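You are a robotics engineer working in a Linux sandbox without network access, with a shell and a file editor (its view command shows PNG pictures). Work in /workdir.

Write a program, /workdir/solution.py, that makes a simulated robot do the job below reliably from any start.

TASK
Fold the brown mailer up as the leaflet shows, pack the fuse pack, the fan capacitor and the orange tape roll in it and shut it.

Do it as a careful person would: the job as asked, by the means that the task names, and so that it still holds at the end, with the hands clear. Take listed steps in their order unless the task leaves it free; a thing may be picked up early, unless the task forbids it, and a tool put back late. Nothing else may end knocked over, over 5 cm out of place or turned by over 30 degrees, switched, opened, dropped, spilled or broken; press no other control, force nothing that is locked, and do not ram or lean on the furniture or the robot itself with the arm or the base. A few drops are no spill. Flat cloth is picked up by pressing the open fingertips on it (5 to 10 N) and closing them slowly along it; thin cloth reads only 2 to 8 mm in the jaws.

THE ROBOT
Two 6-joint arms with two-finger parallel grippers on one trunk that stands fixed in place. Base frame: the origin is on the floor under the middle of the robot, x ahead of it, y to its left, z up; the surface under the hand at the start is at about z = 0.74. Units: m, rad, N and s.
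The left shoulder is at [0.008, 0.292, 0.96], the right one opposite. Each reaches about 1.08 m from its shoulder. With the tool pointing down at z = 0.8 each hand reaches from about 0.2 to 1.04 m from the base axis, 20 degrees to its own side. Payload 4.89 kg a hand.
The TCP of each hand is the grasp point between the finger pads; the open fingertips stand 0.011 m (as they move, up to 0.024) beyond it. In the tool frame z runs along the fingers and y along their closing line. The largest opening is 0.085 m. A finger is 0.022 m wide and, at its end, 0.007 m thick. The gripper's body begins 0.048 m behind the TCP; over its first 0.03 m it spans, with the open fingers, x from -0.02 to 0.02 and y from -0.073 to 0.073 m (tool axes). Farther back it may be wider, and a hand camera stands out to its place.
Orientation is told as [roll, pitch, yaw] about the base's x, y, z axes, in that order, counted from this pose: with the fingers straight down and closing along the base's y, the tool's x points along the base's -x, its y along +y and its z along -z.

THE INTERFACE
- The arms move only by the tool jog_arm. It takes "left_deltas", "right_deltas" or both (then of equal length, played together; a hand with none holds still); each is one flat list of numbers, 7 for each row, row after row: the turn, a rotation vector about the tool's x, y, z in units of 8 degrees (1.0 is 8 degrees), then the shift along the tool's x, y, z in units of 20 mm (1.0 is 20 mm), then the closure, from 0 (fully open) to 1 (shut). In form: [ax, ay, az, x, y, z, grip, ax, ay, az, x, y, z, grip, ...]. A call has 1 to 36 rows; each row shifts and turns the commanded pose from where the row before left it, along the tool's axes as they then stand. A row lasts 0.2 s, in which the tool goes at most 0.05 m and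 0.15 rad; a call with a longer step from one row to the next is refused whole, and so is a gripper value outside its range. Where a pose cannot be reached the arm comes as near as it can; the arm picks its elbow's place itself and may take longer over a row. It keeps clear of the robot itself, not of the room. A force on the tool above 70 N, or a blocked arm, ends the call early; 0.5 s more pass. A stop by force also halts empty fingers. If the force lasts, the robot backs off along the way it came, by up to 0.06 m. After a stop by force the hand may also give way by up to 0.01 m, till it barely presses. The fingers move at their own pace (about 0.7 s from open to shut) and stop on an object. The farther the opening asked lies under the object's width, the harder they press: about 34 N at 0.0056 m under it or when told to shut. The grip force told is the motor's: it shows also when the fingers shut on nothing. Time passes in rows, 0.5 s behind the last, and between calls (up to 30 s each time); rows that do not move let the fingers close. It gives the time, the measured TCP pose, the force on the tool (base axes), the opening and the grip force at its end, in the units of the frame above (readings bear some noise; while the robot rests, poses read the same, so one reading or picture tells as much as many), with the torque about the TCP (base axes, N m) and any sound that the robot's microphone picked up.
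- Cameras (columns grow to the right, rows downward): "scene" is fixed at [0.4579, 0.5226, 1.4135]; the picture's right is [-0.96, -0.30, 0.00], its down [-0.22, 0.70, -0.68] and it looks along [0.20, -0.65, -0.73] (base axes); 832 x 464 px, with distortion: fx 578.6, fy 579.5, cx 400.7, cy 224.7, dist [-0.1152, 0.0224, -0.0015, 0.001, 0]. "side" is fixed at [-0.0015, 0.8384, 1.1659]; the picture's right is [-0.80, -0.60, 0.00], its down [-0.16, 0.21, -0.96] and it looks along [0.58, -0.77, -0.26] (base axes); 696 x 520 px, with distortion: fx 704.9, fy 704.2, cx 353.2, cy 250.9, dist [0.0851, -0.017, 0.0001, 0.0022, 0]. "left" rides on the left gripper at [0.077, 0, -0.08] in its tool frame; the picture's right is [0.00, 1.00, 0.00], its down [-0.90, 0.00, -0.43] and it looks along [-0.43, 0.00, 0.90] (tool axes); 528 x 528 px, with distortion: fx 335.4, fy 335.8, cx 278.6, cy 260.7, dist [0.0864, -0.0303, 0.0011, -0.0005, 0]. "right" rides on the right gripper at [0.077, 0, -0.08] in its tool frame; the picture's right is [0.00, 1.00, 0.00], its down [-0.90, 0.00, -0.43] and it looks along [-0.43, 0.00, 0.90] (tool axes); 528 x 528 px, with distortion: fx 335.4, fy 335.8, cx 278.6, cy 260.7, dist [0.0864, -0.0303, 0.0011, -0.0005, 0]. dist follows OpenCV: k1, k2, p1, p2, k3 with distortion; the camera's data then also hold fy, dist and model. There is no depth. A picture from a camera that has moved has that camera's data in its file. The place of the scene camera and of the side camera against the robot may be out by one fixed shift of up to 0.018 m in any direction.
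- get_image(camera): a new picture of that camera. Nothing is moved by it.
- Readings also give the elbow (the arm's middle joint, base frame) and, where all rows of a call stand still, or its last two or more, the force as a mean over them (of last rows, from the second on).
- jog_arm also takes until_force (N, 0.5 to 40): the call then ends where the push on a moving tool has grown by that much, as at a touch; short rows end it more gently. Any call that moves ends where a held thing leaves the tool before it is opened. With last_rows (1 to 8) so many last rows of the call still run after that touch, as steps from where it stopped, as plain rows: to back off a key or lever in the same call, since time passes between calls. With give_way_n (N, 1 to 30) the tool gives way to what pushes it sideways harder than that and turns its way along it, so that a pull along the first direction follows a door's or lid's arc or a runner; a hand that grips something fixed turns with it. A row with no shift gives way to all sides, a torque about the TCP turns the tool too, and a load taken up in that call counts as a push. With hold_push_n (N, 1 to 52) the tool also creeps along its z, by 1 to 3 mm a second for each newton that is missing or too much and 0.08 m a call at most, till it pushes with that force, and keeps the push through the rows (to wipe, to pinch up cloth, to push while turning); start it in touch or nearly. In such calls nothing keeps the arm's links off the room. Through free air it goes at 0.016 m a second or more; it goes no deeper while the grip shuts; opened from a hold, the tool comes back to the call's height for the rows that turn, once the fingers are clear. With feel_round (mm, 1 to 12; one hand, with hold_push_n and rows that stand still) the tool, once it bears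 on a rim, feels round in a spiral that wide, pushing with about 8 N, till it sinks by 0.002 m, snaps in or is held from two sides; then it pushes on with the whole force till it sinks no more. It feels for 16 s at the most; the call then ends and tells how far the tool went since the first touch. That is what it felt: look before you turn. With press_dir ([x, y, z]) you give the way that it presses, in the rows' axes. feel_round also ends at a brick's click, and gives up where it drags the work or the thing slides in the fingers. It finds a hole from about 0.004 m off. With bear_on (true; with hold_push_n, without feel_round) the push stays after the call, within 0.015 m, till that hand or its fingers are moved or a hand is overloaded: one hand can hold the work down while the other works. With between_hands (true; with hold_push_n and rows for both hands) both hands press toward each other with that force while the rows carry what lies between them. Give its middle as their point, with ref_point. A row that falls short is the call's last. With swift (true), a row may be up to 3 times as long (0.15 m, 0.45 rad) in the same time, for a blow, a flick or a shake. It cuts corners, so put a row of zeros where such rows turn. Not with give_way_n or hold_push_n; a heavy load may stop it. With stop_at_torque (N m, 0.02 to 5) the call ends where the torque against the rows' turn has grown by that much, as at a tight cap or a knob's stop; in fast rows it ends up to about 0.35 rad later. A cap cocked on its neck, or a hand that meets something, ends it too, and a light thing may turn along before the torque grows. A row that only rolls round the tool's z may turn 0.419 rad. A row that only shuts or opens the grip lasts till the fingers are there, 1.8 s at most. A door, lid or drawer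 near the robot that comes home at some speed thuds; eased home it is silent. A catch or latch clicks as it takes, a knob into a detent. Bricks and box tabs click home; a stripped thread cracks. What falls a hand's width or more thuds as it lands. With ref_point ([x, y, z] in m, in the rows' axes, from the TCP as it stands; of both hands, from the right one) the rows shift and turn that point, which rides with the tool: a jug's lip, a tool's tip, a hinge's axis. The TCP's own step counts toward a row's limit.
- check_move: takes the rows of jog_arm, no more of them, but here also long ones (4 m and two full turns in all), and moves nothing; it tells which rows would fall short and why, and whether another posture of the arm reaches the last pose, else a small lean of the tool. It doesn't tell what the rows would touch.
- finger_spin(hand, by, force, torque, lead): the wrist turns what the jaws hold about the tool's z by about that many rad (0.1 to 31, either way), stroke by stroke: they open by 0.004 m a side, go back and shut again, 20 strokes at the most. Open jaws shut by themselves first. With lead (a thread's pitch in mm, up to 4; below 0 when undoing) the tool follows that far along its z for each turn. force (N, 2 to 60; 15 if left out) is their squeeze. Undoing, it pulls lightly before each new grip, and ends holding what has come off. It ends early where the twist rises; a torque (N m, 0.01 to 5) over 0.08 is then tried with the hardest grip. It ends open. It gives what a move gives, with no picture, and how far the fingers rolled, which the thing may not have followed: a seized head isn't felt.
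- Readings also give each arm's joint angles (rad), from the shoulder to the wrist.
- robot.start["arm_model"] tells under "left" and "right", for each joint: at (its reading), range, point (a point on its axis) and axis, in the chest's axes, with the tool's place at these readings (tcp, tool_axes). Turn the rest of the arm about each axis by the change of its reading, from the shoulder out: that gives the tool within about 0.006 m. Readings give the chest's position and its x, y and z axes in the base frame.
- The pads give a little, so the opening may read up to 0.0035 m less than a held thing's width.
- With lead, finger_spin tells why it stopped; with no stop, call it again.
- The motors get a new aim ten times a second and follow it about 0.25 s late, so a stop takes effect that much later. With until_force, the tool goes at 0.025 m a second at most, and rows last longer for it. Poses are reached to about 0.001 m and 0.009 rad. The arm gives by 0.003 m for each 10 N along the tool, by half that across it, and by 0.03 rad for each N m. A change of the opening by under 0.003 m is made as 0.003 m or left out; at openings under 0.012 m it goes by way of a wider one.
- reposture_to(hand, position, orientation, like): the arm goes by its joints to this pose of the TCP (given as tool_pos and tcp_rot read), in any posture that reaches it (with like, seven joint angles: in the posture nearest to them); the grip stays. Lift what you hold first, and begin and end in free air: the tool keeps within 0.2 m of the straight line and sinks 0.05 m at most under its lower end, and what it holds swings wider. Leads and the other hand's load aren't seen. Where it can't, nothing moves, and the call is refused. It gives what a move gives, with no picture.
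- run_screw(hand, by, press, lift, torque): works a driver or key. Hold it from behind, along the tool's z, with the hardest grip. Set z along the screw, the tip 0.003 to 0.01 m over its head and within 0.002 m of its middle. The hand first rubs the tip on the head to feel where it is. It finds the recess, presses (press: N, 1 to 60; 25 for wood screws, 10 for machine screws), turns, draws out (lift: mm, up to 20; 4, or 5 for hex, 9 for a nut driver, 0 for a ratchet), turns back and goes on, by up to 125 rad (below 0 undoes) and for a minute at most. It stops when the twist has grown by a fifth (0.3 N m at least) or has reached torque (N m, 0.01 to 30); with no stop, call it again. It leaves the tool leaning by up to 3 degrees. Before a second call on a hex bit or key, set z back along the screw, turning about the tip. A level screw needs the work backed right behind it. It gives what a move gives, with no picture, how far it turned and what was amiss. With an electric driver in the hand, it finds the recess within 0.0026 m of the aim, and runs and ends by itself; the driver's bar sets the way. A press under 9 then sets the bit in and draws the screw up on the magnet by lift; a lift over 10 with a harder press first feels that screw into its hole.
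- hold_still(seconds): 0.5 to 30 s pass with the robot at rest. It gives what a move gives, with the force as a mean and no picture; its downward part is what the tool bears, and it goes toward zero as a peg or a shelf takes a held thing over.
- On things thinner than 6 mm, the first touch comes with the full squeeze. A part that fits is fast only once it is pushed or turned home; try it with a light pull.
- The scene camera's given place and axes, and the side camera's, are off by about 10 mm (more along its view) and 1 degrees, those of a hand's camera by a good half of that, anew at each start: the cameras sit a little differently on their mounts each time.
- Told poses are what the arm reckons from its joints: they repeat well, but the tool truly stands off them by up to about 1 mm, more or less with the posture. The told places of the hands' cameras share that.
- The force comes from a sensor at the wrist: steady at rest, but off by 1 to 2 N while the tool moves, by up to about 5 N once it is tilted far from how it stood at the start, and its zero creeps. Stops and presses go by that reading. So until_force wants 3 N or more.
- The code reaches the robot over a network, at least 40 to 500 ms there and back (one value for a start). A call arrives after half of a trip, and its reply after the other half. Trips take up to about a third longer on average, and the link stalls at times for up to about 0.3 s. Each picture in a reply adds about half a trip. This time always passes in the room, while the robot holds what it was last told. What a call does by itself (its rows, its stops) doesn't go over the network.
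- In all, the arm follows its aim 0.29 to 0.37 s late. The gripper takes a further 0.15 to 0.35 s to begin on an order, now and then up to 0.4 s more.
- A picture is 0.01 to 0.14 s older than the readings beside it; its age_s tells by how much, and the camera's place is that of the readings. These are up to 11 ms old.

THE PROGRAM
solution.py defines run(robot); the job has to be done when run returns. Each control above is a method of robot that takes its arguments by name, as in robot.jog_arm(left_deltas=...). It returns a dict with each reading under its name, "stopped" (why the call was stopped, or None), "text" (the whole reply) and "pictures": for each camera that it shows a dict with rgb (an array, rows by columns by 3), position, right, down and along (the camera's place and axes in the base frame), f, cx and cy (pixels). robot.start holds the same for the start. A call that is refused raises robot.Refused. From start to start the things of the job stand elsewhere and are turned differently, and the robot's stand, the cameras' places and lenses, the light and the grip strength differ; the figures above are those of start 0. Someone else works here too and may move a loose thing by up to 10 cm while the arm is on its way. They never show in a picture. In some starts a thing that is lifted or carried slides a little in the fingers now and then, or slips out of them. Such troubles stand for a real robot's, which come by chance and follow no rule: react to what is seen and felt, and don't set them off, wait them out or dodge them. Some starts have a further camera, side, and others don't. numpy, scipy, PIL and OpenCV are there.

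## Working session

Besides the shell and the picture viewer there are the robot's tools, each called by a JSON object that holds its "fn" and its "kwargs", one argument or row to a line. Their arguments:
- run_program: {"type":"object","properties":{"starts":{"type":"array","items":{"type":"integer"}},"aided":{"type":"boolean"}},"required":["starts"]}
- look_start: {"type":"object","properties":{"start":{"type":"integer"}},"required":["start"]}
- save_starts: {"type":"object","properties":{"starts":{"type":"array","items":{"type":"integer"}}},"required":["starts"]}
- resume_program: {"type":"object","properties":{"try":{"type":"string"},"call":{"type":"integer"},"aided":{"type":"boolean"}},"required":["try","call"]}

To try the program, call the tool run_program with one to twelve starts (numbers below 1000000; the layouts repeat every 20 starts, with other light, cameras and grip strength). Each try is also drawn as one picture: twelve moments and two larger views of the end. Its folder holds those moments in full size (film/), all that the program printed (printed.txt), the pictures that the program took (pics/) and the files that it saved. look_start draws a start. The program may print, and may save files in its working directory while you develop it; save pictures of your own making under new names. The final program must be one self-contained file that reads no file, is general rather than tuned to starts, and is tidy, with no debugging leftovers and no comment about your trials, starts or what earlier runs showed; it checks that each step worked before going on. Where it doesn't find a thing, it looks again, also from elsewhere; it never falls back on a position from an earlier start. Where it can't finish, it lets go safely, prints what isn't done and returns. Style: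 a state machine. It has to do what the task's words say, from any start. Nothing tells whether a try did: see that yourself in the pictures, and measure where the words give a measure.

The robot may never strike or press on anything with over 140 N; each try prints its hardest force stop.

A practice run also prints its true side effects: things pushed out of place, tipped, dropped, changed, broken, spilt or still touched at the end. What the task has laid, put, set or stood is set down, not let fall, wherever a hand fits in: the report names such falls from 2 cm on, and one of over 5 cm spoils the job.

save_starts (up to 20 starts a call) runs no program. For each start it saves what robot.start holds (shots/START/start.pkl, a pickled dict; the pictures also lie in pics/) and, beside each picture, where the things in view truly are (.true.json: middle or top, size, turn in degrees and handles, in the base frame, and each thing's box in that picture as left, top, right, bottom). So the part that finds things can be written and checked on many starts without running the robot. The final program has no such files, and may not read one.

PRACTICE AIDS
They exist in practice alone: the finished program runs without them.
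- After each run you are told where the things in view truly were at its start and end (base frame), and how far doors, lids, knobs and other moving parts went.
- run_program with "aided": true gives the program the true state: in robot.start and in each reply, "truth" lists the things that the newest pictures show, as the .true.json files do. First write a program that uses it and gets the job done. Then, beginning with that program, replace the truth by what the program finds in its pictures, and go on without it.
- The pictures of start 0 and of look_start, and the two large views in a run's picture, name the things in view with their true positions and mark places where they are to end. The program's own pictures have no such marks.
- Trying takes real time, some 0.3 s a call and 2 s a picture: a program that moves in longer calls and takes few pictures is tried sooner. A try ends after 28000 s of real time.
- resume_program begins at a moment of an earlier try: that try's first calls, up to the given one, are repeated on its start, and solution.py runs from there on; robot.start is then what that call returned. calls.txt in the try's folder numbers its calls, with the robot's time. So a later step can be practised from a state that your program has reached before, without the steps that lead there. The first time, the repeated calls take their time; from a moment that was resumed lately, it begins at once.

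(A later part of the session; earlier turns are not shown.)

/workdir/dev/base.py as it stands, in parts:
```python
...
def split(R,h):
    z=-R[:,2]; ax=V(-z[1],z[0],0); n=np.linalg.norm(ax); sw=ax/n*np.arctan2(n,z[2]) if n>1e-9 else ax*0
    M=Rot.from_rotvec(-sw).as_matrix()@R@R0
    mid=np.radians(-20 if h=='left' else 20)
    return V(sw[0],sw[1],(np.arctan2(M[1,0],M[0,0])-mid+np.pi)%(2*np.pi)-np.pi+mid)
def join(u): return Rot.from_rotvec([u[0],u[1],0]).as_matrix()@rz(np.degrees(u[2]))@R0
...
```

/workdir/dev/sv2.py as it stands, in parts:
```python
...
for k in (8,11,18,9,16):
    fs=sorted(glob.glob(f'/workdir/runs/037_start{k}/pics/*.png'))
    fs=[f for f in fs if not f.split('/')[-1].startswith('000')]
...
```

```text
truly, at the start (base frame, m): brown mailer middle [0.59, -0.046, 0.741], turned -69.0 degrees; fuse pack middle [0.601, 0.261, 0.749], turned -51.0 degrees; brown mailer inside top [0.594, -0.045, 0.743], turned -69.0 degrees; fan capacitor middle [0.543, -0.411, 0.749], turned -92.0 degrees; orange tape roll middle [0.731, -0.398, 0.749], turned -160.0 degrees; brown mailer right front ear middle [0.547, -0.184, 0.741], turned to -0.0 degrees (shut 90.0, open 0.0); brown mailer right inner wall middle [0.664, -0.242, 0.741], turned to 0.0 degrees (shut 90.0, open 0.0); brown mailer right wall top middle [0.65, -0.206, 0.741], turned to 0.0 degrees (shut 90.0, open 0.0); brown mailer left outer wall middle [0.545, 0.075, 0.741], turned to -0.0 degrees (shut 90.0, open 0.0); brown mailer left wall top middle [0.531, 0.113, 0.741], turned to 0.0 degrees (shut 90.0, open 0.0); brown mailer right outer wall middle [0.636, -0.168, 0.741], turned to -0.0 degrees (shut 90.0, open 0.0); brown mailer left back ear middle [0.634, 0.092, 0.741], turned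 to 0.0 degrees (shut 90.0, open 0.0); brown mailer left inner wall middle [0.517, 0.149, 0.741], turned to 0.0 degrees (shut 90.0, open 0.0); brown mailer left front ear middle [0.467, 0.029, 0.741], turned to -0.0 degrees (shut 90.0, open 0.0); brown mailer back wall middle [0.675, -0.015, 0.741], turned to -0.0 degrees (shut 90.0, open 0.0); brown mailer front wall middle [0.506, -0.078, 0.741], turned to -0.0 degrees (shut 90.0, open 0.0)
truly, at the end (base frame, m): brown mailer middle [0.561, 0.0, 0.741], turned -90.0 degrees; fuse pack middle [0.586, 0.006, 0.752], turned -90.0 degrees; brown mailer inside top [0.565, 0.0, 0.743], turned -90.0 degrees; fan capacitor middle [0.542, 0.018, 0.752], turned -90.0 degrees; orange tape roll middle [0.54, -0.047, 0.752], turned -166.0 degrees; brown mailer left wall top middle [0.561, 0.09, 0.814], turned to 92.5 degrees (shut 90.0, open 0.0); brown mailer right wall top middle [0.561, -0.091, 0.814], turned to 90.9 degrees (shut 90.0, open 0.0); brown mailer left lid wing middle [0.563, 0.082, 0.786], turned to 89.6 degrees (shut 90.0, open 0.0); brown mailer right lid wing middle [0.563, -0.083, 0.786], turned to 89.9 degrees (shut 90.0, open 0.0); brown mailer left outer wall middle [0.561, 0.093, 0.778], turned to 89.6 degrees (shut 90.0, open 0.0); brown mailer right outer wall middle [0.561, -0.094, 0.778], turned to 89.6 degrees (shut 90.0, open 0.0); brown mailer left inner wall middle [0.561, 0.086, 0.778], turned to 87.0 degrees (shut 90.0, open 0.0); brown mailer right inner wall middle [0.561, -0.087, 0.778], turned to 88.5 degrees (shut 90.0, open 0.0); brown mailer left front ear middle [0.531, 0.09, 0.777], turned to 89.5 degrees (shut 90.0, open 0.0); brown mailer right front ear middle [0.531, -0.091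, 0.777], turned to 89.5 degrees (shut 90.0, open 0.0); brown mailer left back ear middle [0.59, 0.09, 0.776], turned to 89.5 degrees (shut 90.0, open 0.0)
truly, parts that move: brown mailer right front ear turns from 90 (shut) to 0 (open) degrees: -0 at the start, -0 to 170.4 on the way, 89.5 at the end; brown mailer right inner wall turns from 90 (shut) to 0 (open) degrees: 0 at the start, 0 to 105.3 on the way, 88.5 at the end; brown mailer right wall top turns from 90 (shut) to 0 (open) degrees: 0 at the start, 0 to 94.1 on the way, 90.9 at the end; brown mailer left outer wall turns from 90 (shut) to 0 (open) degrees: -0 at the start, -2.7 to 90.5 on the way, 89.6 at the end; brown mailer left wall top turns from 90 (shut) to 0 (open) degrees: 0 at the start, 0 to 99.2 on the way, 92.5 at the end; brown mailer right outer wall turns from 90 (shut) to 0 (open) degrees: -0 at the start, -0 to 90.5 on the way, 89.6 at the end; brown mailer left back ear turns from 90 (shut) to 0 (open) degrees: 0 at the start, -19 to 167.3 on the way, 89.5 at the end; brown mailer left inner wall turns from 90 (shut) to 0 (open) degrees: 0 at the start, 0 to 106.8 on the way, 87 at the end
The mailer is folded, packed and shut.

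start 100: the program ran to its end; ended at 685 s after 312 calls; force stops 0; side effects: none; picture: runs/055_start100/film.png
truly, at the start (base frame, m): brown mailer middle [0.702, -0.205, 0.741], turned -40.0 degrees; fuse pack middle [0.553, 0.174, 0.749], turned 85.0 degrees; brown mailer inside top [0.704, -0.202, 0.743], turned -40.0 degrees; fan capacitor middle [0.647, -0.406, 0.749], turned -152.0 degrees; orange tape roll middle [0.815, -0.445, 0.749], turned 2.0 degrees; brown mailer front wall middle [0.644, -0.275, 0.741], turned to 0.0 degrees (shut 90.0, open 0.0); brown mailer left front ear middle [0.557, -0.201, 0.741], turned to -0.0 degrees (shut 90.0, open 0.0); brown mailer left inner wall middle [0.541, -0.072, 0.741], turned to 0.0 degrees (shut 90.0, open 0.0); brown mailer left wall top middle [0.571, -0.097, 0.741], turned to 0.0 degrees (shut 90.0, open 0.0); brown mailer left back ear middle [0.671, -0.064, 0.741], turned to 0.0 degrees (shut 90.0, open 0.0); brown mailer left lid wing middle [0.731, 0.002, 0.741], turned to 0.0 degrees (shut 90.0, open 0.0); brown mailer left outer wall middle [0.601, -0.122, 0.741], turned to -0.0 degrees (shut 90.0, open 0.0); brown mailer right front ear middle [0.733, -0.346, 0.741], turned to -0.0 degrees (shut 90.0, open 0.0); brown mailer back wall middle [0.759, -0.135, 0.741], turned to -0.0 degrees (shut 90.0, open 0.0); brown mailer lid middle [0.816, -0.067, 0.741], turned to -0.0 degrees (shut 90.0, open 0.0)
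truly, at the end (base frame, m): brown mailer middle [0.56, -0.002, 0.741], turned -90.0 degrees; fuse pack middle [0.588, 0.005, 0.752], turned 90.0 degrees; brown mailer inside top [0.564, -0.002, 0.743], turned -90.0 degrees; fan capacitor middle [0.541, 0.016, 0.752], turned -91.0 degrees; orange tape roll middle [0.542, -0.051, 0.752], turned 5.0 degrees; brown mailer right wall top middle [0.56, -0.092, 0.814], turned to 91.0 degrees (shut 90.0, open 0.0); brown mailer left wall top middle [0.561, 0.088, 0.814], turned to 92.7 degrees (shut 90.0, open 0.0); brown mailer right lid wing middle [0.562, -0.085, 0.785], turned to 89.2 degrees (shut 90.0, open 0.0); brown mailer right outer wall middle [0.56, -0.096, 0.778], turned to 89.6 degrees (shut 90.0, open 0.0); brown mailer right inner wall middle [0.56, -0.089, 0.778], turned to 88.5 degrees (shut 90.0, open 0.0); brown mailer right front ear middle [0.529, -0.092, 0.777], turned to 89.5 degrees (shut 90.0, open 0.0); brown mailer left lid wing middle [0.563, 0.08, 0.785], turned to 89.2 degrees (shut 90.0, open 0.0); brown mailer right back ear middle [0.589, -0.093, 0.776], turned to 89.5 degrees (shut 90.0, open 0.0); brown mailer left outer wall middle [0.561, 0.091, 0.778], turned to 89.6 degrees (shut 90.0, open 0.0); brown mailer left inner wall middle [0.561, 0.084, 0.778], turned to 86.7 degrees (shut 90.0, open 0.0); brown mailer left front ear middle [0.531, 0.088, 0.777], turned to 89.7 degrees (shut 90.0, open 0.0)
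truly, parts that move: brown mailer front wall turns from 90 (shut) to 0 (open) degrees: 0 at the start, -0.5 to 120.1 on the way, 89.3 at the end; brown mailer left front ear turns from 90 (shut) to 0 (open) degrees: -0 at the start, -0 to 168.3 on the way, 89.7 at the end; brown mailer left inner wall turns from 90 (shut) to 0 (open) degrees: 0 at the start, 0 to 109.9 on the way, 86.7 at the end; brown mailer left wall top turns from 90 (shut) to 0 (open) degrees: 0 at the start, 0 to 99.1 on the way, 92.7 at the end; brown mailer left back ear turns from 90 (shut) to 0 (open) degrees: 0 at the start, -69.9 to 166.7 on the way, 89.8 at the end; brown mailer left lid wing turns from 90 (shut) to 0 (open) degrees: 0 at the start, 0 to 154.5 on the way, 89.2 at the end; brown mailer left outer wall turns from 90 (shut) to 0 (open) degrees: -0 at the start, -2.3 to 90.5 on the way, 89.6 at the end; brown mailer right front ear turns from 90 (shut) to 0 (open) degrees: -0 at the start, -0 to 172 on the way, 89.5 at the end
The mailer is folded, packed and shut.

start 108: the program ran to its end; ended at 773 s after 312 calls; force stops 0; side effects: none; picture: runs/055_start108/film.png
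truly, at the start (base frame, m): brown mailer middle [0.681, -0.017, 0.741], turned -115.0 degrees; fuse pack middle [0.682, 0.294, 0.749], turned 149.0 degrees; brown mailer inside top [0.685, -0.019, 0.743], turned -115.0 degrees; fan capacitor middle [0.704, -0.316, 0.749], turned 123.0 degrees; orange tape roll middle [0.654, -0.429, 0.749], turned 76.0 degrees; brown mailer left front ear middle [0.65, 0.124, 0.741], turned to -0.0 degrees (shut 90.0, open 0.0); brown mailer front wall middle [0.6, 0.022, 0.741], turned to 0.0 degrees (shut 90.0, open 0.0); brown mailer left outer wall middle [0.737, 0.1, 0.741], turned to -0.0 degrees (shut 90.0, open 0.0); brown mailer left wall top middle [0.754, 0.136, 0.741], turned to 0.0 degrees (shut 90.0, open 0.0); brown mailer right inner wall middle [0.592, -0.206, 0.741], turned to 0.0 degrees (shut 90.0, open 0.0); brown mailer left inner wall middle [0.771, 0.172, 0.741], turned to 0.0 degrees (shut 90.0, open 0.0); brown mailer right front ear middle [0.552, -0.082, 0.741], turned to -0.0 degrees (shut 90.0, open 0.0); brown mailer right back ear middle [0.713, -0.158, 0.741], turned to 0.0 degrees (shut 90.0, open 0.0); brown mailer right wall top middle [0.608, -0.17, 0.741], turned to 0.0 degrees (shut 90.0, open 0.0); brown mailer right lid wing middle [0.796, -0.192, 0.741], turned to 0.0 degrees (shut 90.0, open 0.0); brown mailer right outer wall middle [0.626, -0.134, 0.741], turned to -0.0 degrees (shut 90.0, open 0.0)
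truly, at the end (base frame, m): brown mailer middle [0.587, 0.0, 0.741], turned -90.0 degrees; fuse pack middle [0.615, 0.007, 0.752], turned 90.0 degrees; brown mailer inside top [0.591, 0.0, 0.743], turned -90.0 degrees; fan capacitor middle [0.559, 0.018, 0.752], turned 90.0 degrees; orange tape roll middle [0.568, -0.048, 0.752], turned 74.0 degrees; brown mailer right wall top middle [0.587, -0.091, 0.814], turned to 91.7 degrees (shut 90.0, open 0.0); brown mailer left wall top middle [0.586, 0.09, 0.814], turned to 93.1 degrees (shut 90.0, open 0.0); brown mailer right lid wing middle [0.589, -0.083, 0.786], turned to 89.2 degrees (shut 90.0, open 0.0); brown mailer left lid wing middle [0.588, 0.082, 0.786], turned to 89.2 degrees (shut 90.0, open 0.0); brown mailer right outer wall middle [0.587, -0.094, 0.778], turned to 89.6 degrees (shut 90.0, open 0.0); brown mailer left outer wall middle [0.586, 0.093, 0.778], turned to 89.7 degrees (shut 90.0, open 0.0); brown mailer right inner wall middle [0.587, -0.087, 0.778], turned to 87.7 degrees (shut 90.0, open 0.0); brown mailer right front ear middle [0.557, -0.091, 0.777], turned to 89.5 degrees (shut 90.0, open 0.0); brown mailer left inner wall middle [0.586, 0.086, 0.778], turned to 86.3 degrees (shut 90.0, open 0.0); brown mailer left front ear middle [0.555, 0.089, 0.777], turned to 89.7 degrees (shut 90.0, open 0.0); brown mailer right back ear middle [0.617, -0.09, 0.776], turned to 89.5 degrees (shut 90.0, open 0.0)
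truly, parts that move: brown mailer left front ear turns from 90 (shut) to 0 (open) degrees: -0 at the start, -0 to 167.1 on the way, 89.7 at the end; brown mailer front wall turns from 90 (shut) to 0 (open) degrees: 0 at the start, 0 to 120 on the way, 89.3 at the end; brown mailer left outer wall turns from 90 (shut) to 0 (open) degrees: -0 at the start, -2.4 to 90.5 on the way, 89.7 at the end; brown mailer left wall top turns from 90 (shut) to 0 (open) degrees: 0 at the start, 0 to 99.1 on the way, 93.1 at the end; brown mailer right inner wall turns from 90 (shut) to 0 (open) degrees: 0 at the start, 0 to 108 on the way, 87.7 at the end; brown mailer left inner wall turns from 90 (shut) to 0 (open) degrees: 0 at the start, 0 to 108.9 on the way, 86.3 at the end; brown mailer right front ear turns from 90 (shut) to 0 (open) degrees: -0 at the start, -0 to 170.7 on the way, 89.5 at the end; brown mailer right back ear turns from 90 (shut) to 0 (open) degrees: 0 at the start, -69.9 to 158.5 on the way, 89.5 at the end
The mailer is folded, packed and shut.

start 110: the program ran to its end; ended at 700 s after 323 calls; force stops 0; side effects: none; picture: runs/055_start110/film.png
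truly, at the start (base frame, m): brown mailer middle [0.53, -0.026, 0.741], turned -74.0 degrees; fuse pack middle [0.523, 0.324, 0.749], turned -74.0 degrees; brown mailer inside top [0.534, -0.025, 0.743], turned -74.0 degrees; fan capacitor middle [0.713, -0.245, 0.749], turned -49.0 degrees; orange tape roll middle [0.433, -0.244, 0.749], turned -12.0 degrees; brown mailer left lid wing middle [0.671, 0.128, 0.741], turned to 0.0 degrees (shut 90.0, open 0.0); brown mailer left back ear middle [0.584, 0.108, 0.741], turned to 0.0 degrees (shut 90.0, open 0.0); brown mailer right inner wall middle [0.588, -0.227, 0.741], turned to 0.0 degrees (shut 90.0, open 0.0); brown mailer left inner wall middle [0.472, 0.174, 0.741], turned to 0.0 degrees (shut 90.0, open 0.0); brown mailer left wall top middle [0.483, 0.137, 0.741], turned to 0.0 degrees (shut 90.0, open 0.0); brown mailer left outer wall middle [0.494, 0.098, 0.741], turned to -0.0 degrees (shut 90.0, open 0.0); brown mailer right wall top middle [0.577, -0.19, 0.741], turned to 0.0 degrees (shut 90.0, open 0.0); brown mailer right outer wall middle [0.566, -0.151, 0.741], turned to -0.0 degrees (shut 90.0, open 0.0); brown mailer right front ear middle [0.476, -0.161, 0.741], turned to -0.0 degrees (shut 90.0, open 0.0); brown mailer lid middle [0.702, 0.024, 0.741], turned to -0.0 degrees (shut 90.0, open 0.0); brown mailer back wall middle [0.617, -0.001, 0.741], turned to -0.0 degrees (shut 90.0, open 0.0)
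truly, at the end (base frame, m): brown mailer middle [0.56, -0.002, 0.741], turned -89.0 degrees; fuse pack middle [0.586, 0.005, 0.752], turned -89.0 degrees; brown mailer inside top [0.564, -0.001, 0.743], turned -89.0 degrees; fan capacitor middle [0.542, 0.018, 0.752], turned -89.0 degrees; orange tape roll middle [0.542, -0.048, 0.752], turned -15.0 degrees; brown mailer right wall top middle [0.562, -0.092, 0.814], turned to 91.5 degrees (shut 90.0, open 0.0); brown mailer left wall top middle [0.559, 0.089, 0.814], turned to 92.5 degrees (shut 90.0, open 0.0); brown mailer right lid wing middle [0.564, -0.084, 0.785], turned to 89.8 degrees (shut 90.0, open 0.0); brown mailer right outer wall middle [0.562, -0.095, 0.778], turned to 89.6 degrees (shut 90.0, open 0.0); brown mailer left lid wing middle [0.561, 0.081, 0.785], turned to 89.2 degrees (shut 90.0, open 0.0); brown mailer right inner wall middle [0.561, -0.088, 0.778], turned to 88.0 degrees (shut 90.0, open 0.0); brown mailer right front ear middle [0.531, -0.092, 0.777], turned to 89.5 degrees (shut 90.0, open 0.0); brown mailer left outer wall middle [0.559, 0.092, 0.778], turned to 89.6 degrees (shut 90.0, open 0.0); brown mailer left inner wall middle [0.559, 0.085, 0.778], turned to 86.9 degrees (shut 90.0, open 0.0); brown mailer right back ear middle [0.591, -0.091, 0.776], turned to 89.5 degrees (shut 90.0, open 0.0); brown mailer left front ear middle [0.529, 0.088, 0.777], turned to 89.5 degrees (shut 90.0, open 0.0)
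truly, parts that move: brown mailer left lid wing turns from 90 (shut) to 0 (open) degrees: 0 at the start, 0 to 157.6 on the way, 89.2 at the end; brown mailer left back ear turns from 90 (shut) to 0 (open) degrees: 0 at the start, -67.6 to 169.7 on the way, 89.5 at the end; brown mailer right inner wall turns from 90 (shut) to 0 (open) degrees: 0 at the start, 0 to 109.7 on the way, 88 at the end; brown mailer left inner wall turns from 90 (shut) to 0 (open) degrees: 0 at the start, 0 to 109.1 on the way, 86.9 at the end; brown mailer left wall top turns from 90 (shut) to 0 (open) degrees: 0 at the start, 0 to 99.1 on the way, 92.5 at the end; brown mailer left outer wall turns from 90 (shut) to 0 (open) degrees: -0 at the start, -2.6 to 90.5 on the way, 89.6 at the end; brown mailer right wall top turns from 90 (shut) to 0 (open) degrees: 0 at the start, 0 to 98.3 on the way, 91.5 at the end; brown mailer right outer wall turns from 90 (shut) to 0 (open) degrees: -0 at the start, -0 to 90.5 on the way, 89.6 at the end
The mailer is folded, packed and shut.
```

```bash
cd /workdir; cmp solution.py runs/055_start110/solution.py && echo same; grep -c DEV solution.py; ls runs/055_start102 runs/055_start102/film; head -3 runs/055_start102/calls.txt; cat runs/055_start*/printed.txt | sort | uniq -c; python3 - <<'E'
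import glob,cv2,numpy as np
order=[102,103,106,109,113,114,116,117,119,100,108,110]
ims=[]
for s in order:
    r=f'runs/055_start{s}'
    for f in sorted(glob.glob(r+'/pics/*.png'))[-2:]:
        im=cv2.imread(f); h=im.shape[0]; im=cv2.resize(im[:int(h*.75)],(400,300))
        cv2.putText(im,f'{s} '+f.split('/')[-1][:-4],(5,22),0,0.7,(0,255,255),2); ims.append(im)
cv2.imwrite('v.png',np.vstack([np.hstack(ims[i:i+4]) for i in range(0,24,4)]))
for s in order:
    print(s,len(glob.glob(f'runs/055_start{s}/pics/*.png')),end='; ')
E
```

```text
same
0
runs/055_start102:
calls.txt
film
film.png
pics
printed.txt
solution.py

runs/055_start102/film:
00_0s.png
01_40s.png
02_69s.png
03_116s.png
04_168s.png
05_245s.png
06_307s.png
07_428s.png
08_591s.png
09_771s.png
10_859s.png
11_953s.png
1 2.6 s jog_arm
2 3.0 s get_image
3 3.5 s get_image
     12 The mailer is folded, packed and shut.
102 94; 103 71; 106 79; 109 62; 113 93; 114 71; 116 66; 117 62; 119 62; 100 62; 108 62; 110 63; 
```

View /workdir/v.png

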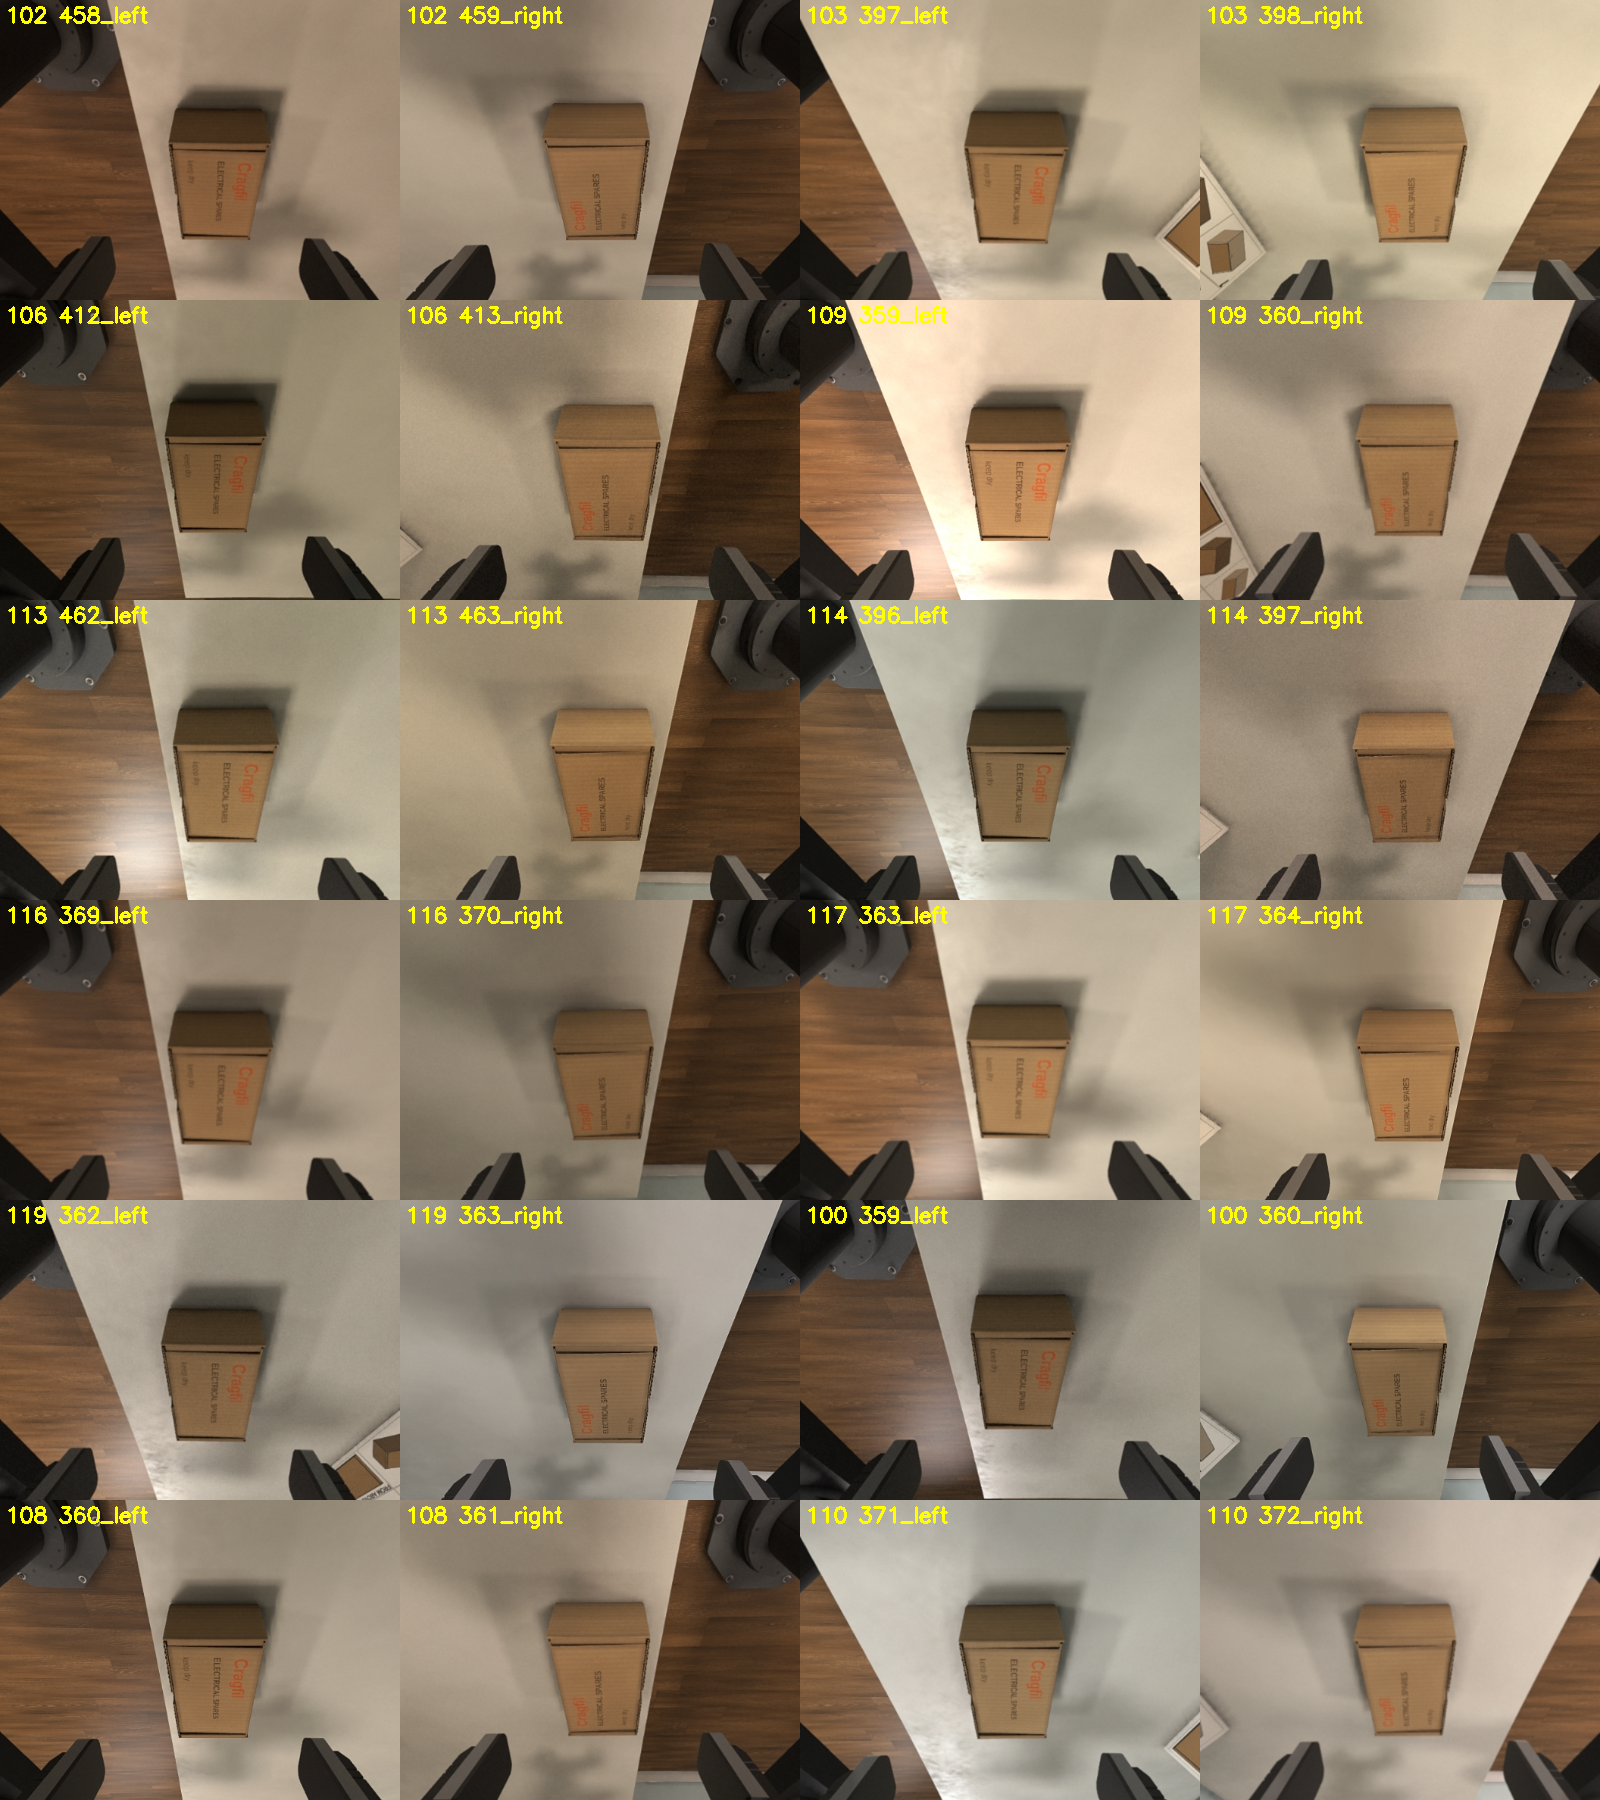

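```bash
cd /workdir; cat > dev/picks.py <<'E'
import glob,json,sys
for r in sys.argv[1:]:
    print(r); out=[]
    for f in sorted(glob.glob(r+'/pics/*.json')):
        if 'true' in f: continue
        j=json.load(open(f)); p=j['position']; n=f.split('/')[-1][:-5]
        if n.startswith('000'): continue
        z=p[2]*1000-740
        if z<260: out.append(f"{n[:5]}({p[0]*1e3:.0f},{p[1]*1e3:.0f},{z:.0f})")
        else: out.append('.' if z>480 else 'e' if z<290 else 'b')
    print('  ',' '.join(out).replace('. ','.'))
E
python3 dev/picks.py runs/055_start*
```

```text
runs/055_start100
   ........025_r(607,-338,204) 039_l(540,255,204) ............b b b b b e e b ....223_r(739,-445,204) 227_r(741,-445,104) 232_r(465,-16,200) b ....258_l(616,323,204) 263_l(592,321,81) 266_l(461,5,175) b ....288_r(595,-455,204) 292_r(596,-454,106) 296_r(467,19,201) b b b b b
runs/055_start102
   ........025_r(571,-387,206) ............b b b b b e e b ....210_r(758,-352,205) 215_r(756,-351,106) b ....b ....251_r(467,-270,207) 257_r(466,-269,106) 260_r(465,-16,202) b ....280_r(466,-288,205) 286_r(465,-289,107) 289_r(465,-16,203) b ....315_l(724,480,207) b ....336_l(746,557,205) 341_l(741,579,82) b ....360_l(603,370,205) 365_l(578,366,82) 369_l(461,7,178) b ....390_r(618,-395,207) 394_r(616,-397,108) 398_r(463,19,204) b b b b b
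runs/055_start103
   ........025_r(384,-299,206) 040_l(605,317,205) 055_r(628,-162,206) ............b b b b b e e b ....236_r(352,-345,206) 241_r(353,-345,106) 245_r(464,-16,202) b ....270_l(616,333,205) 276_l(592,333,81) 279_l(461,7,176) b ....300_r(668,-307,205) 304_r(670,-309,106) 309_r(462,18,202) b ....329_r(469,-289,206) 333_r(466,-287,106) 336_r(462,19,202) b b b b b
runs/055_start106
   ........024_r(803,-255,205) ........b b b b b e e b ....199_r(686,-343,205) 204_r(686,-342,106) 208_r(494,-15,202) b ....233_l(730,224,206) 239_l(713,206,80) 243_l(487,8,175) b ....265_r(779,-402,205) 269_r(781,-406,107) 273_r(491,21,202) b ....294_r(492,-288,206) 298_r(492,-284,107) 301_r(490,21,202) b ....321_r(492,-286,205) b ....342_r(554,-248,206) 347_r(554,-245,106) 350_r(492,20,203) b b b b b
runs/055_start108
   ........025_r(561,-435,203) 040_l(608,326,206) ............b b b b b e e b ....225_r(597,-467,203) 230_r(595,-468,104) 234_r(485,-16,200) b ....260_l(630,326,206) 266_l(606,325,81) 269_l(486,7,177) b ....290_r(640,-358,204) 295_r(641,-359,104) 299_r(484,18,201) b b b b b
runs/055_start109
   ........025_r(504,-246,206) 038_r(756,-137,207) ............b b b b b e e b ....224_r(618,-336,206) 228_r(618,-335,106) 232_r(464,-14,202) b ....257_l(617,522,206) 263_l(603,537,82) 267_l(461,8,177) b ....289_r(723,-272,206) 293_r(724,-271,107) 297_r(463,21,203) b b b b b
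runs/055_start110
   ........025_l(503,389,205) 040_r(649,-299,206) 053_r(349,-242,205) ............b b b b b e e b ....236_r(350,-356,206) 241_r(351,-357,106) 245_r(465,-15,201) b ....270_l(355,336,206) 276_l(332,338,80) 279_l(460,8,176) b ....300_r(672,-310,205) 304_r(671,-312,105) 309_r(463,19,203) b b b b b
runs/055_start113
   ........025_l(504,219,206) 040_r(507,-182,206) ............b b b b b e e b ....224_r(617,-444,205) 228_r(618,-444,105) 231_r(492,-14,202) b ....257_l(637,336,205) 262_l(610,335,81) 266_l(487,10,177) b ....286_l(492,292,205) 291_l(467,293,81) 295_l(488,9,177) b ....316_r(703,-386,205) 320_r(703,-389,106) b ....339_r(590,-298,205) 343_r(586,-296,106) 347_r(490,19,204) b ....367_r(497,-288,205) 371_r(492,-286,106) 374_r(490,19,202) b ....394_r(496,-288,205) 398_r(493,-286,107) 401_r(490,19,203) b b b b b
runs/055_start114
   ........025_r(514,-198,206) 039_l(604,345,206) 053_r(391,-182,205) ............b b b b b e e b ....236_r(608,-390,206) 240_r(611,-392,106) 244_r(466,-15,202) b ....269_l(611,339,206) 275_l(586,339,82) 278_l(460,9,177) b ....299_r(424,-470,206) 303_r(423,-470,107) 308_r(464,20,202) b ....328_r(469,-285,206) 332_r(469,-281,107) 335_r(464,19,203) b b b b b
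runs/055_start116
   ........025_r(563,-312,205) 038_l(615,334,205) ................b b b b b e e b ....236_r(638,-352,205) 240_r(638,-353,106) 244_r(492,-16,202) b ....269_l(641,338,204) 275_l(618,339,80) 278_l(488,6,177) b ....299_r(850,-362,205) 303_r(850,-363,107) 308_r(489,17,202) b b b b b
runs/055_start117
   ........025_r(701,-323,206) 039_l(627,327,206) ............b b b b b e e b ....228_r(770,-447,204) 233_r(771,-446,107) 237_r(492,-16,204) b ....263_l(635,331,206) 268_l(609,332,81) 272_l(486,9,176) b ....293_r(690,-355,206) 297_r(690,-358,106) 301_r(492,19,203) b b b b b
runs/055_start119
   ........024_r(465,-406,206) 037_l(555,311,205) ............b b b b b e e b ....226_r(653,-398,206) 231_r(654,-400,107) 236_r(464,-16,202) b ....261_l(613,335,206) 267_l(590,335,81) 270_l(460,6,177) b ....291_r(466,-483,206) 296_r(465,-482,106) 300_r(462,19,203) b b b b b
```

```bash
cd /workdir; python3 - <<'E'
import glob,cv2,numpy as np
sel={102:[215,251,257,260,315,336,341,360],113:[262,266,320,339,343,347,371,374],106:[269,273,298,301,321,342,347,350],103:[304,309,333,336],114:[303,308,332,335]}
ims=[]
for s,ns in sel.items():
    for n in ns:
        im=cv2.resize(cv2.imread(glob.glob(f'runs/055_start{s}/pics/{n:03d}_*.png')[0]),(250,250)); cv2.putText(im,f'{s}:{n}',(4,18),0,0.6,(0,255,255),2); ims.append(im)
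cv2.imwrite('v.png',np.vstack([np.hstack(ims[i:i+8]) for i in range(0,32,8)]))
E
for s in 102 113; do echo $s; awk '{print $1,$2,$4}' runs/055_start$s/calls.txt | awk 'NR>=168 && NR<=345' | awk '{printf "%s:%s%s ", $1, ($3=="get_image"?"P":($3=="hold_still"?"W":"")), $2}'; echo; done | cut -c1-2200
```

```text
102
168:416.0 169:P416.3 170:P416.9 171:420.1 172:423.9 173:P424.3 174:426.1 175:428.2 176:431.0 177:P431.4 178:433.3 179:439.6 180:441.2 181:442.9 182:444.9 183:447.5 184:449.8 185:P450.2 186:453.7 187:456.7 188:P457.1 189:P457.6 190:459.9 191:P460.3 192:P460.9 193:464.1 194:469.1 195:471.5 196:474.7 197:476.8 198:478.9 199:481.6 200:484.0 201:P484.4 202:487.9 203:490.9 204:P491.3 205:P491.8 206:494.2 207:P494.5 208:P495.1 209:498.3 210:501.1 211:P501.5 212:503.2 213:505.4 214:508.1 215:510.7 216:P511.1 217:512.7 218:518.0 219:P518.4 220:523.7 221:526.3 222:528.8 223:530.8 224:532.6 225:534.5 226:537.3 227:539.6 228:P540.0 229:543.5 230:546.5 231:P546.9 232:P547.5 233:549.8 234:P550.1 235:P550.7 236:553.9 237:556.7 238:P557.1 239:558.8 240:561.0 241:563.8 242:566.3 243:P566.7 244:568.3 245:573.9 246:P574.2 247:578.1 248:580.7 249:583.2 250:586.4 251:588.4 252:591.1 253:592.3 254:594.2 255:595.4 256:598.4 257:600.3 258:603.7 259:606.1 260:P606.5 261:610.9 262:613.9 263:P614.2 264:P614.8 265:617.1 266:P617.5 267:P618.0 268:621.1 269:624.7 270:P625.0 271:626.8 272:628.9 273:631.5 274:633.6 275:635.8 276:638.4 277:641.8 278:645.2 279:647.6 280:P648.0 281:652.4 282:655.3 283:P655.7 284:P656.3 285:658.6 286:P659.0 287:P659.5 288:662.7 289:666.3 290:P666.7 291:668.4 292:670.6 293:673.3 294:675.9 295:P676.2 296:677.8 297:683.5 298:685.5 299:688.3 300:690.2 301:692.9 302:695.4 303:P695.8 304:699.4 305:702.3 306:P702.7 307:P703.4 308:705.7 309:P706.1 310:P706.6 311:709.8 312:712.7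 313:P713.1 314:715.0 315:717.1 316:719.8 317:722.3 318:P722.7 319:724.2 320:732.2 321:P732.6 322:736.8 323:739.4 324:741.8 325:743.7 326:744.9 327:748.0 328:750.2 329:753.6 330:756.8 331:P757.2 332:761.0 333:764.0 334:P764.4 335:P764.9 336:767.3 337:P767.6 338:P768.2 339:771.3 340:774.3 341:P774.6 342:776.4 343:778.6 344:781.5 345:P781.9 
113
168:417.4 169:420.6 170:422.9 171:426.1 172:428.9 173:431.2 174:P431.6 175:435.1 176:438.1 177:P438.4 178:P438.8 179:441.2 180:P441.5 181:P442.0 182:445.2 183:448.3 184:P448.6 185:450.4 186:452.6 187:455.6 188:P455.9 189:457.4 190:465.6 191:P465.9 192:469.7 193:472.6 194:475.1 195:478.3 196:480.2 197:483.0 198:484.2 199:486.1 200:487.3 201:490.3 202:492.3 203:495.0 204:497.4 205:P497.7 206:501.2 207:504.2 208:P504.5 209:P505.0 210:507.4 211:P507.6 212:P508.1 213:511.3 214:514.5 215:P514.8 216:516.5 217:518.7 218:521.2 219:523.8 220:P524.1 221:525.6 222:533.2 223:P533.5 224:539.1 225:541.8 226:544.3 227:546.3 228:548.1 229:550.0 230:552.8 231:555.2 232:P555.5 233:559.0 234:562.0 235:P562.3 236:P562.8 237:565.1 238:P565.4 239:P565.9 240:569.0 241:571.8 242:P572.1 243:573.8 244:576.0 245:578.7 246:581.1 247:P581.4 248:583.0 249:588.7 250:P589.0 251:593.3 252:595.9 253:598.4 254:600.4 255:601.5 256:604.7 257:606.7 258:609.5 259:611.8 260:P612.1 261:615.7 262:618.6 263:P619.0 264:P619.4 265:621.8 266:P622.1 267:P622.5 268:625.5 269:628.9 270:P629.2 271:631.0 272:633.1 273:635.9 274:P636.2 275:637.7 276:641.7 277:643.6 278:645.8 279:647.8 280:650.6 281:653.0 282:P653.2 283:656.8 284:659.8 285:P660.1 286:P660.6 287:662.9 288:P663.2 289:P663.7 290:666.7 291:669.7 292:P670.0 293:671.8 294:673.9 295:676.9 296:P677.2 297:678.8 298:685.8 299:P686.1 300:691.8 301:694.6 302:697.2 303:699.3 304:701.1 305:703.0 306:705.8 307:708.2 308:P708.5 309:712.0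 310:715.0 311:P715.3 312:P715.7 313:718.0 314:P718.4 315:P718.9 316:721.9 317:724.6 318:P725.0 319:726.7 320:728.9 321:731.8 322:P732.2 323:733.7 324:739.6 325:P739.9 326:745.7 327:748.6 328:751.4 329:753.6 330:755.4 331:757.3 332:760.1 333:762.5 334:P762.8 335:766.3 336:769.3 337:P769.6 338:P770.0 339:772.4 340:P772.8 341:P773.2 342:776.4 343:779.1 344:P779.4 345:781.8 
```

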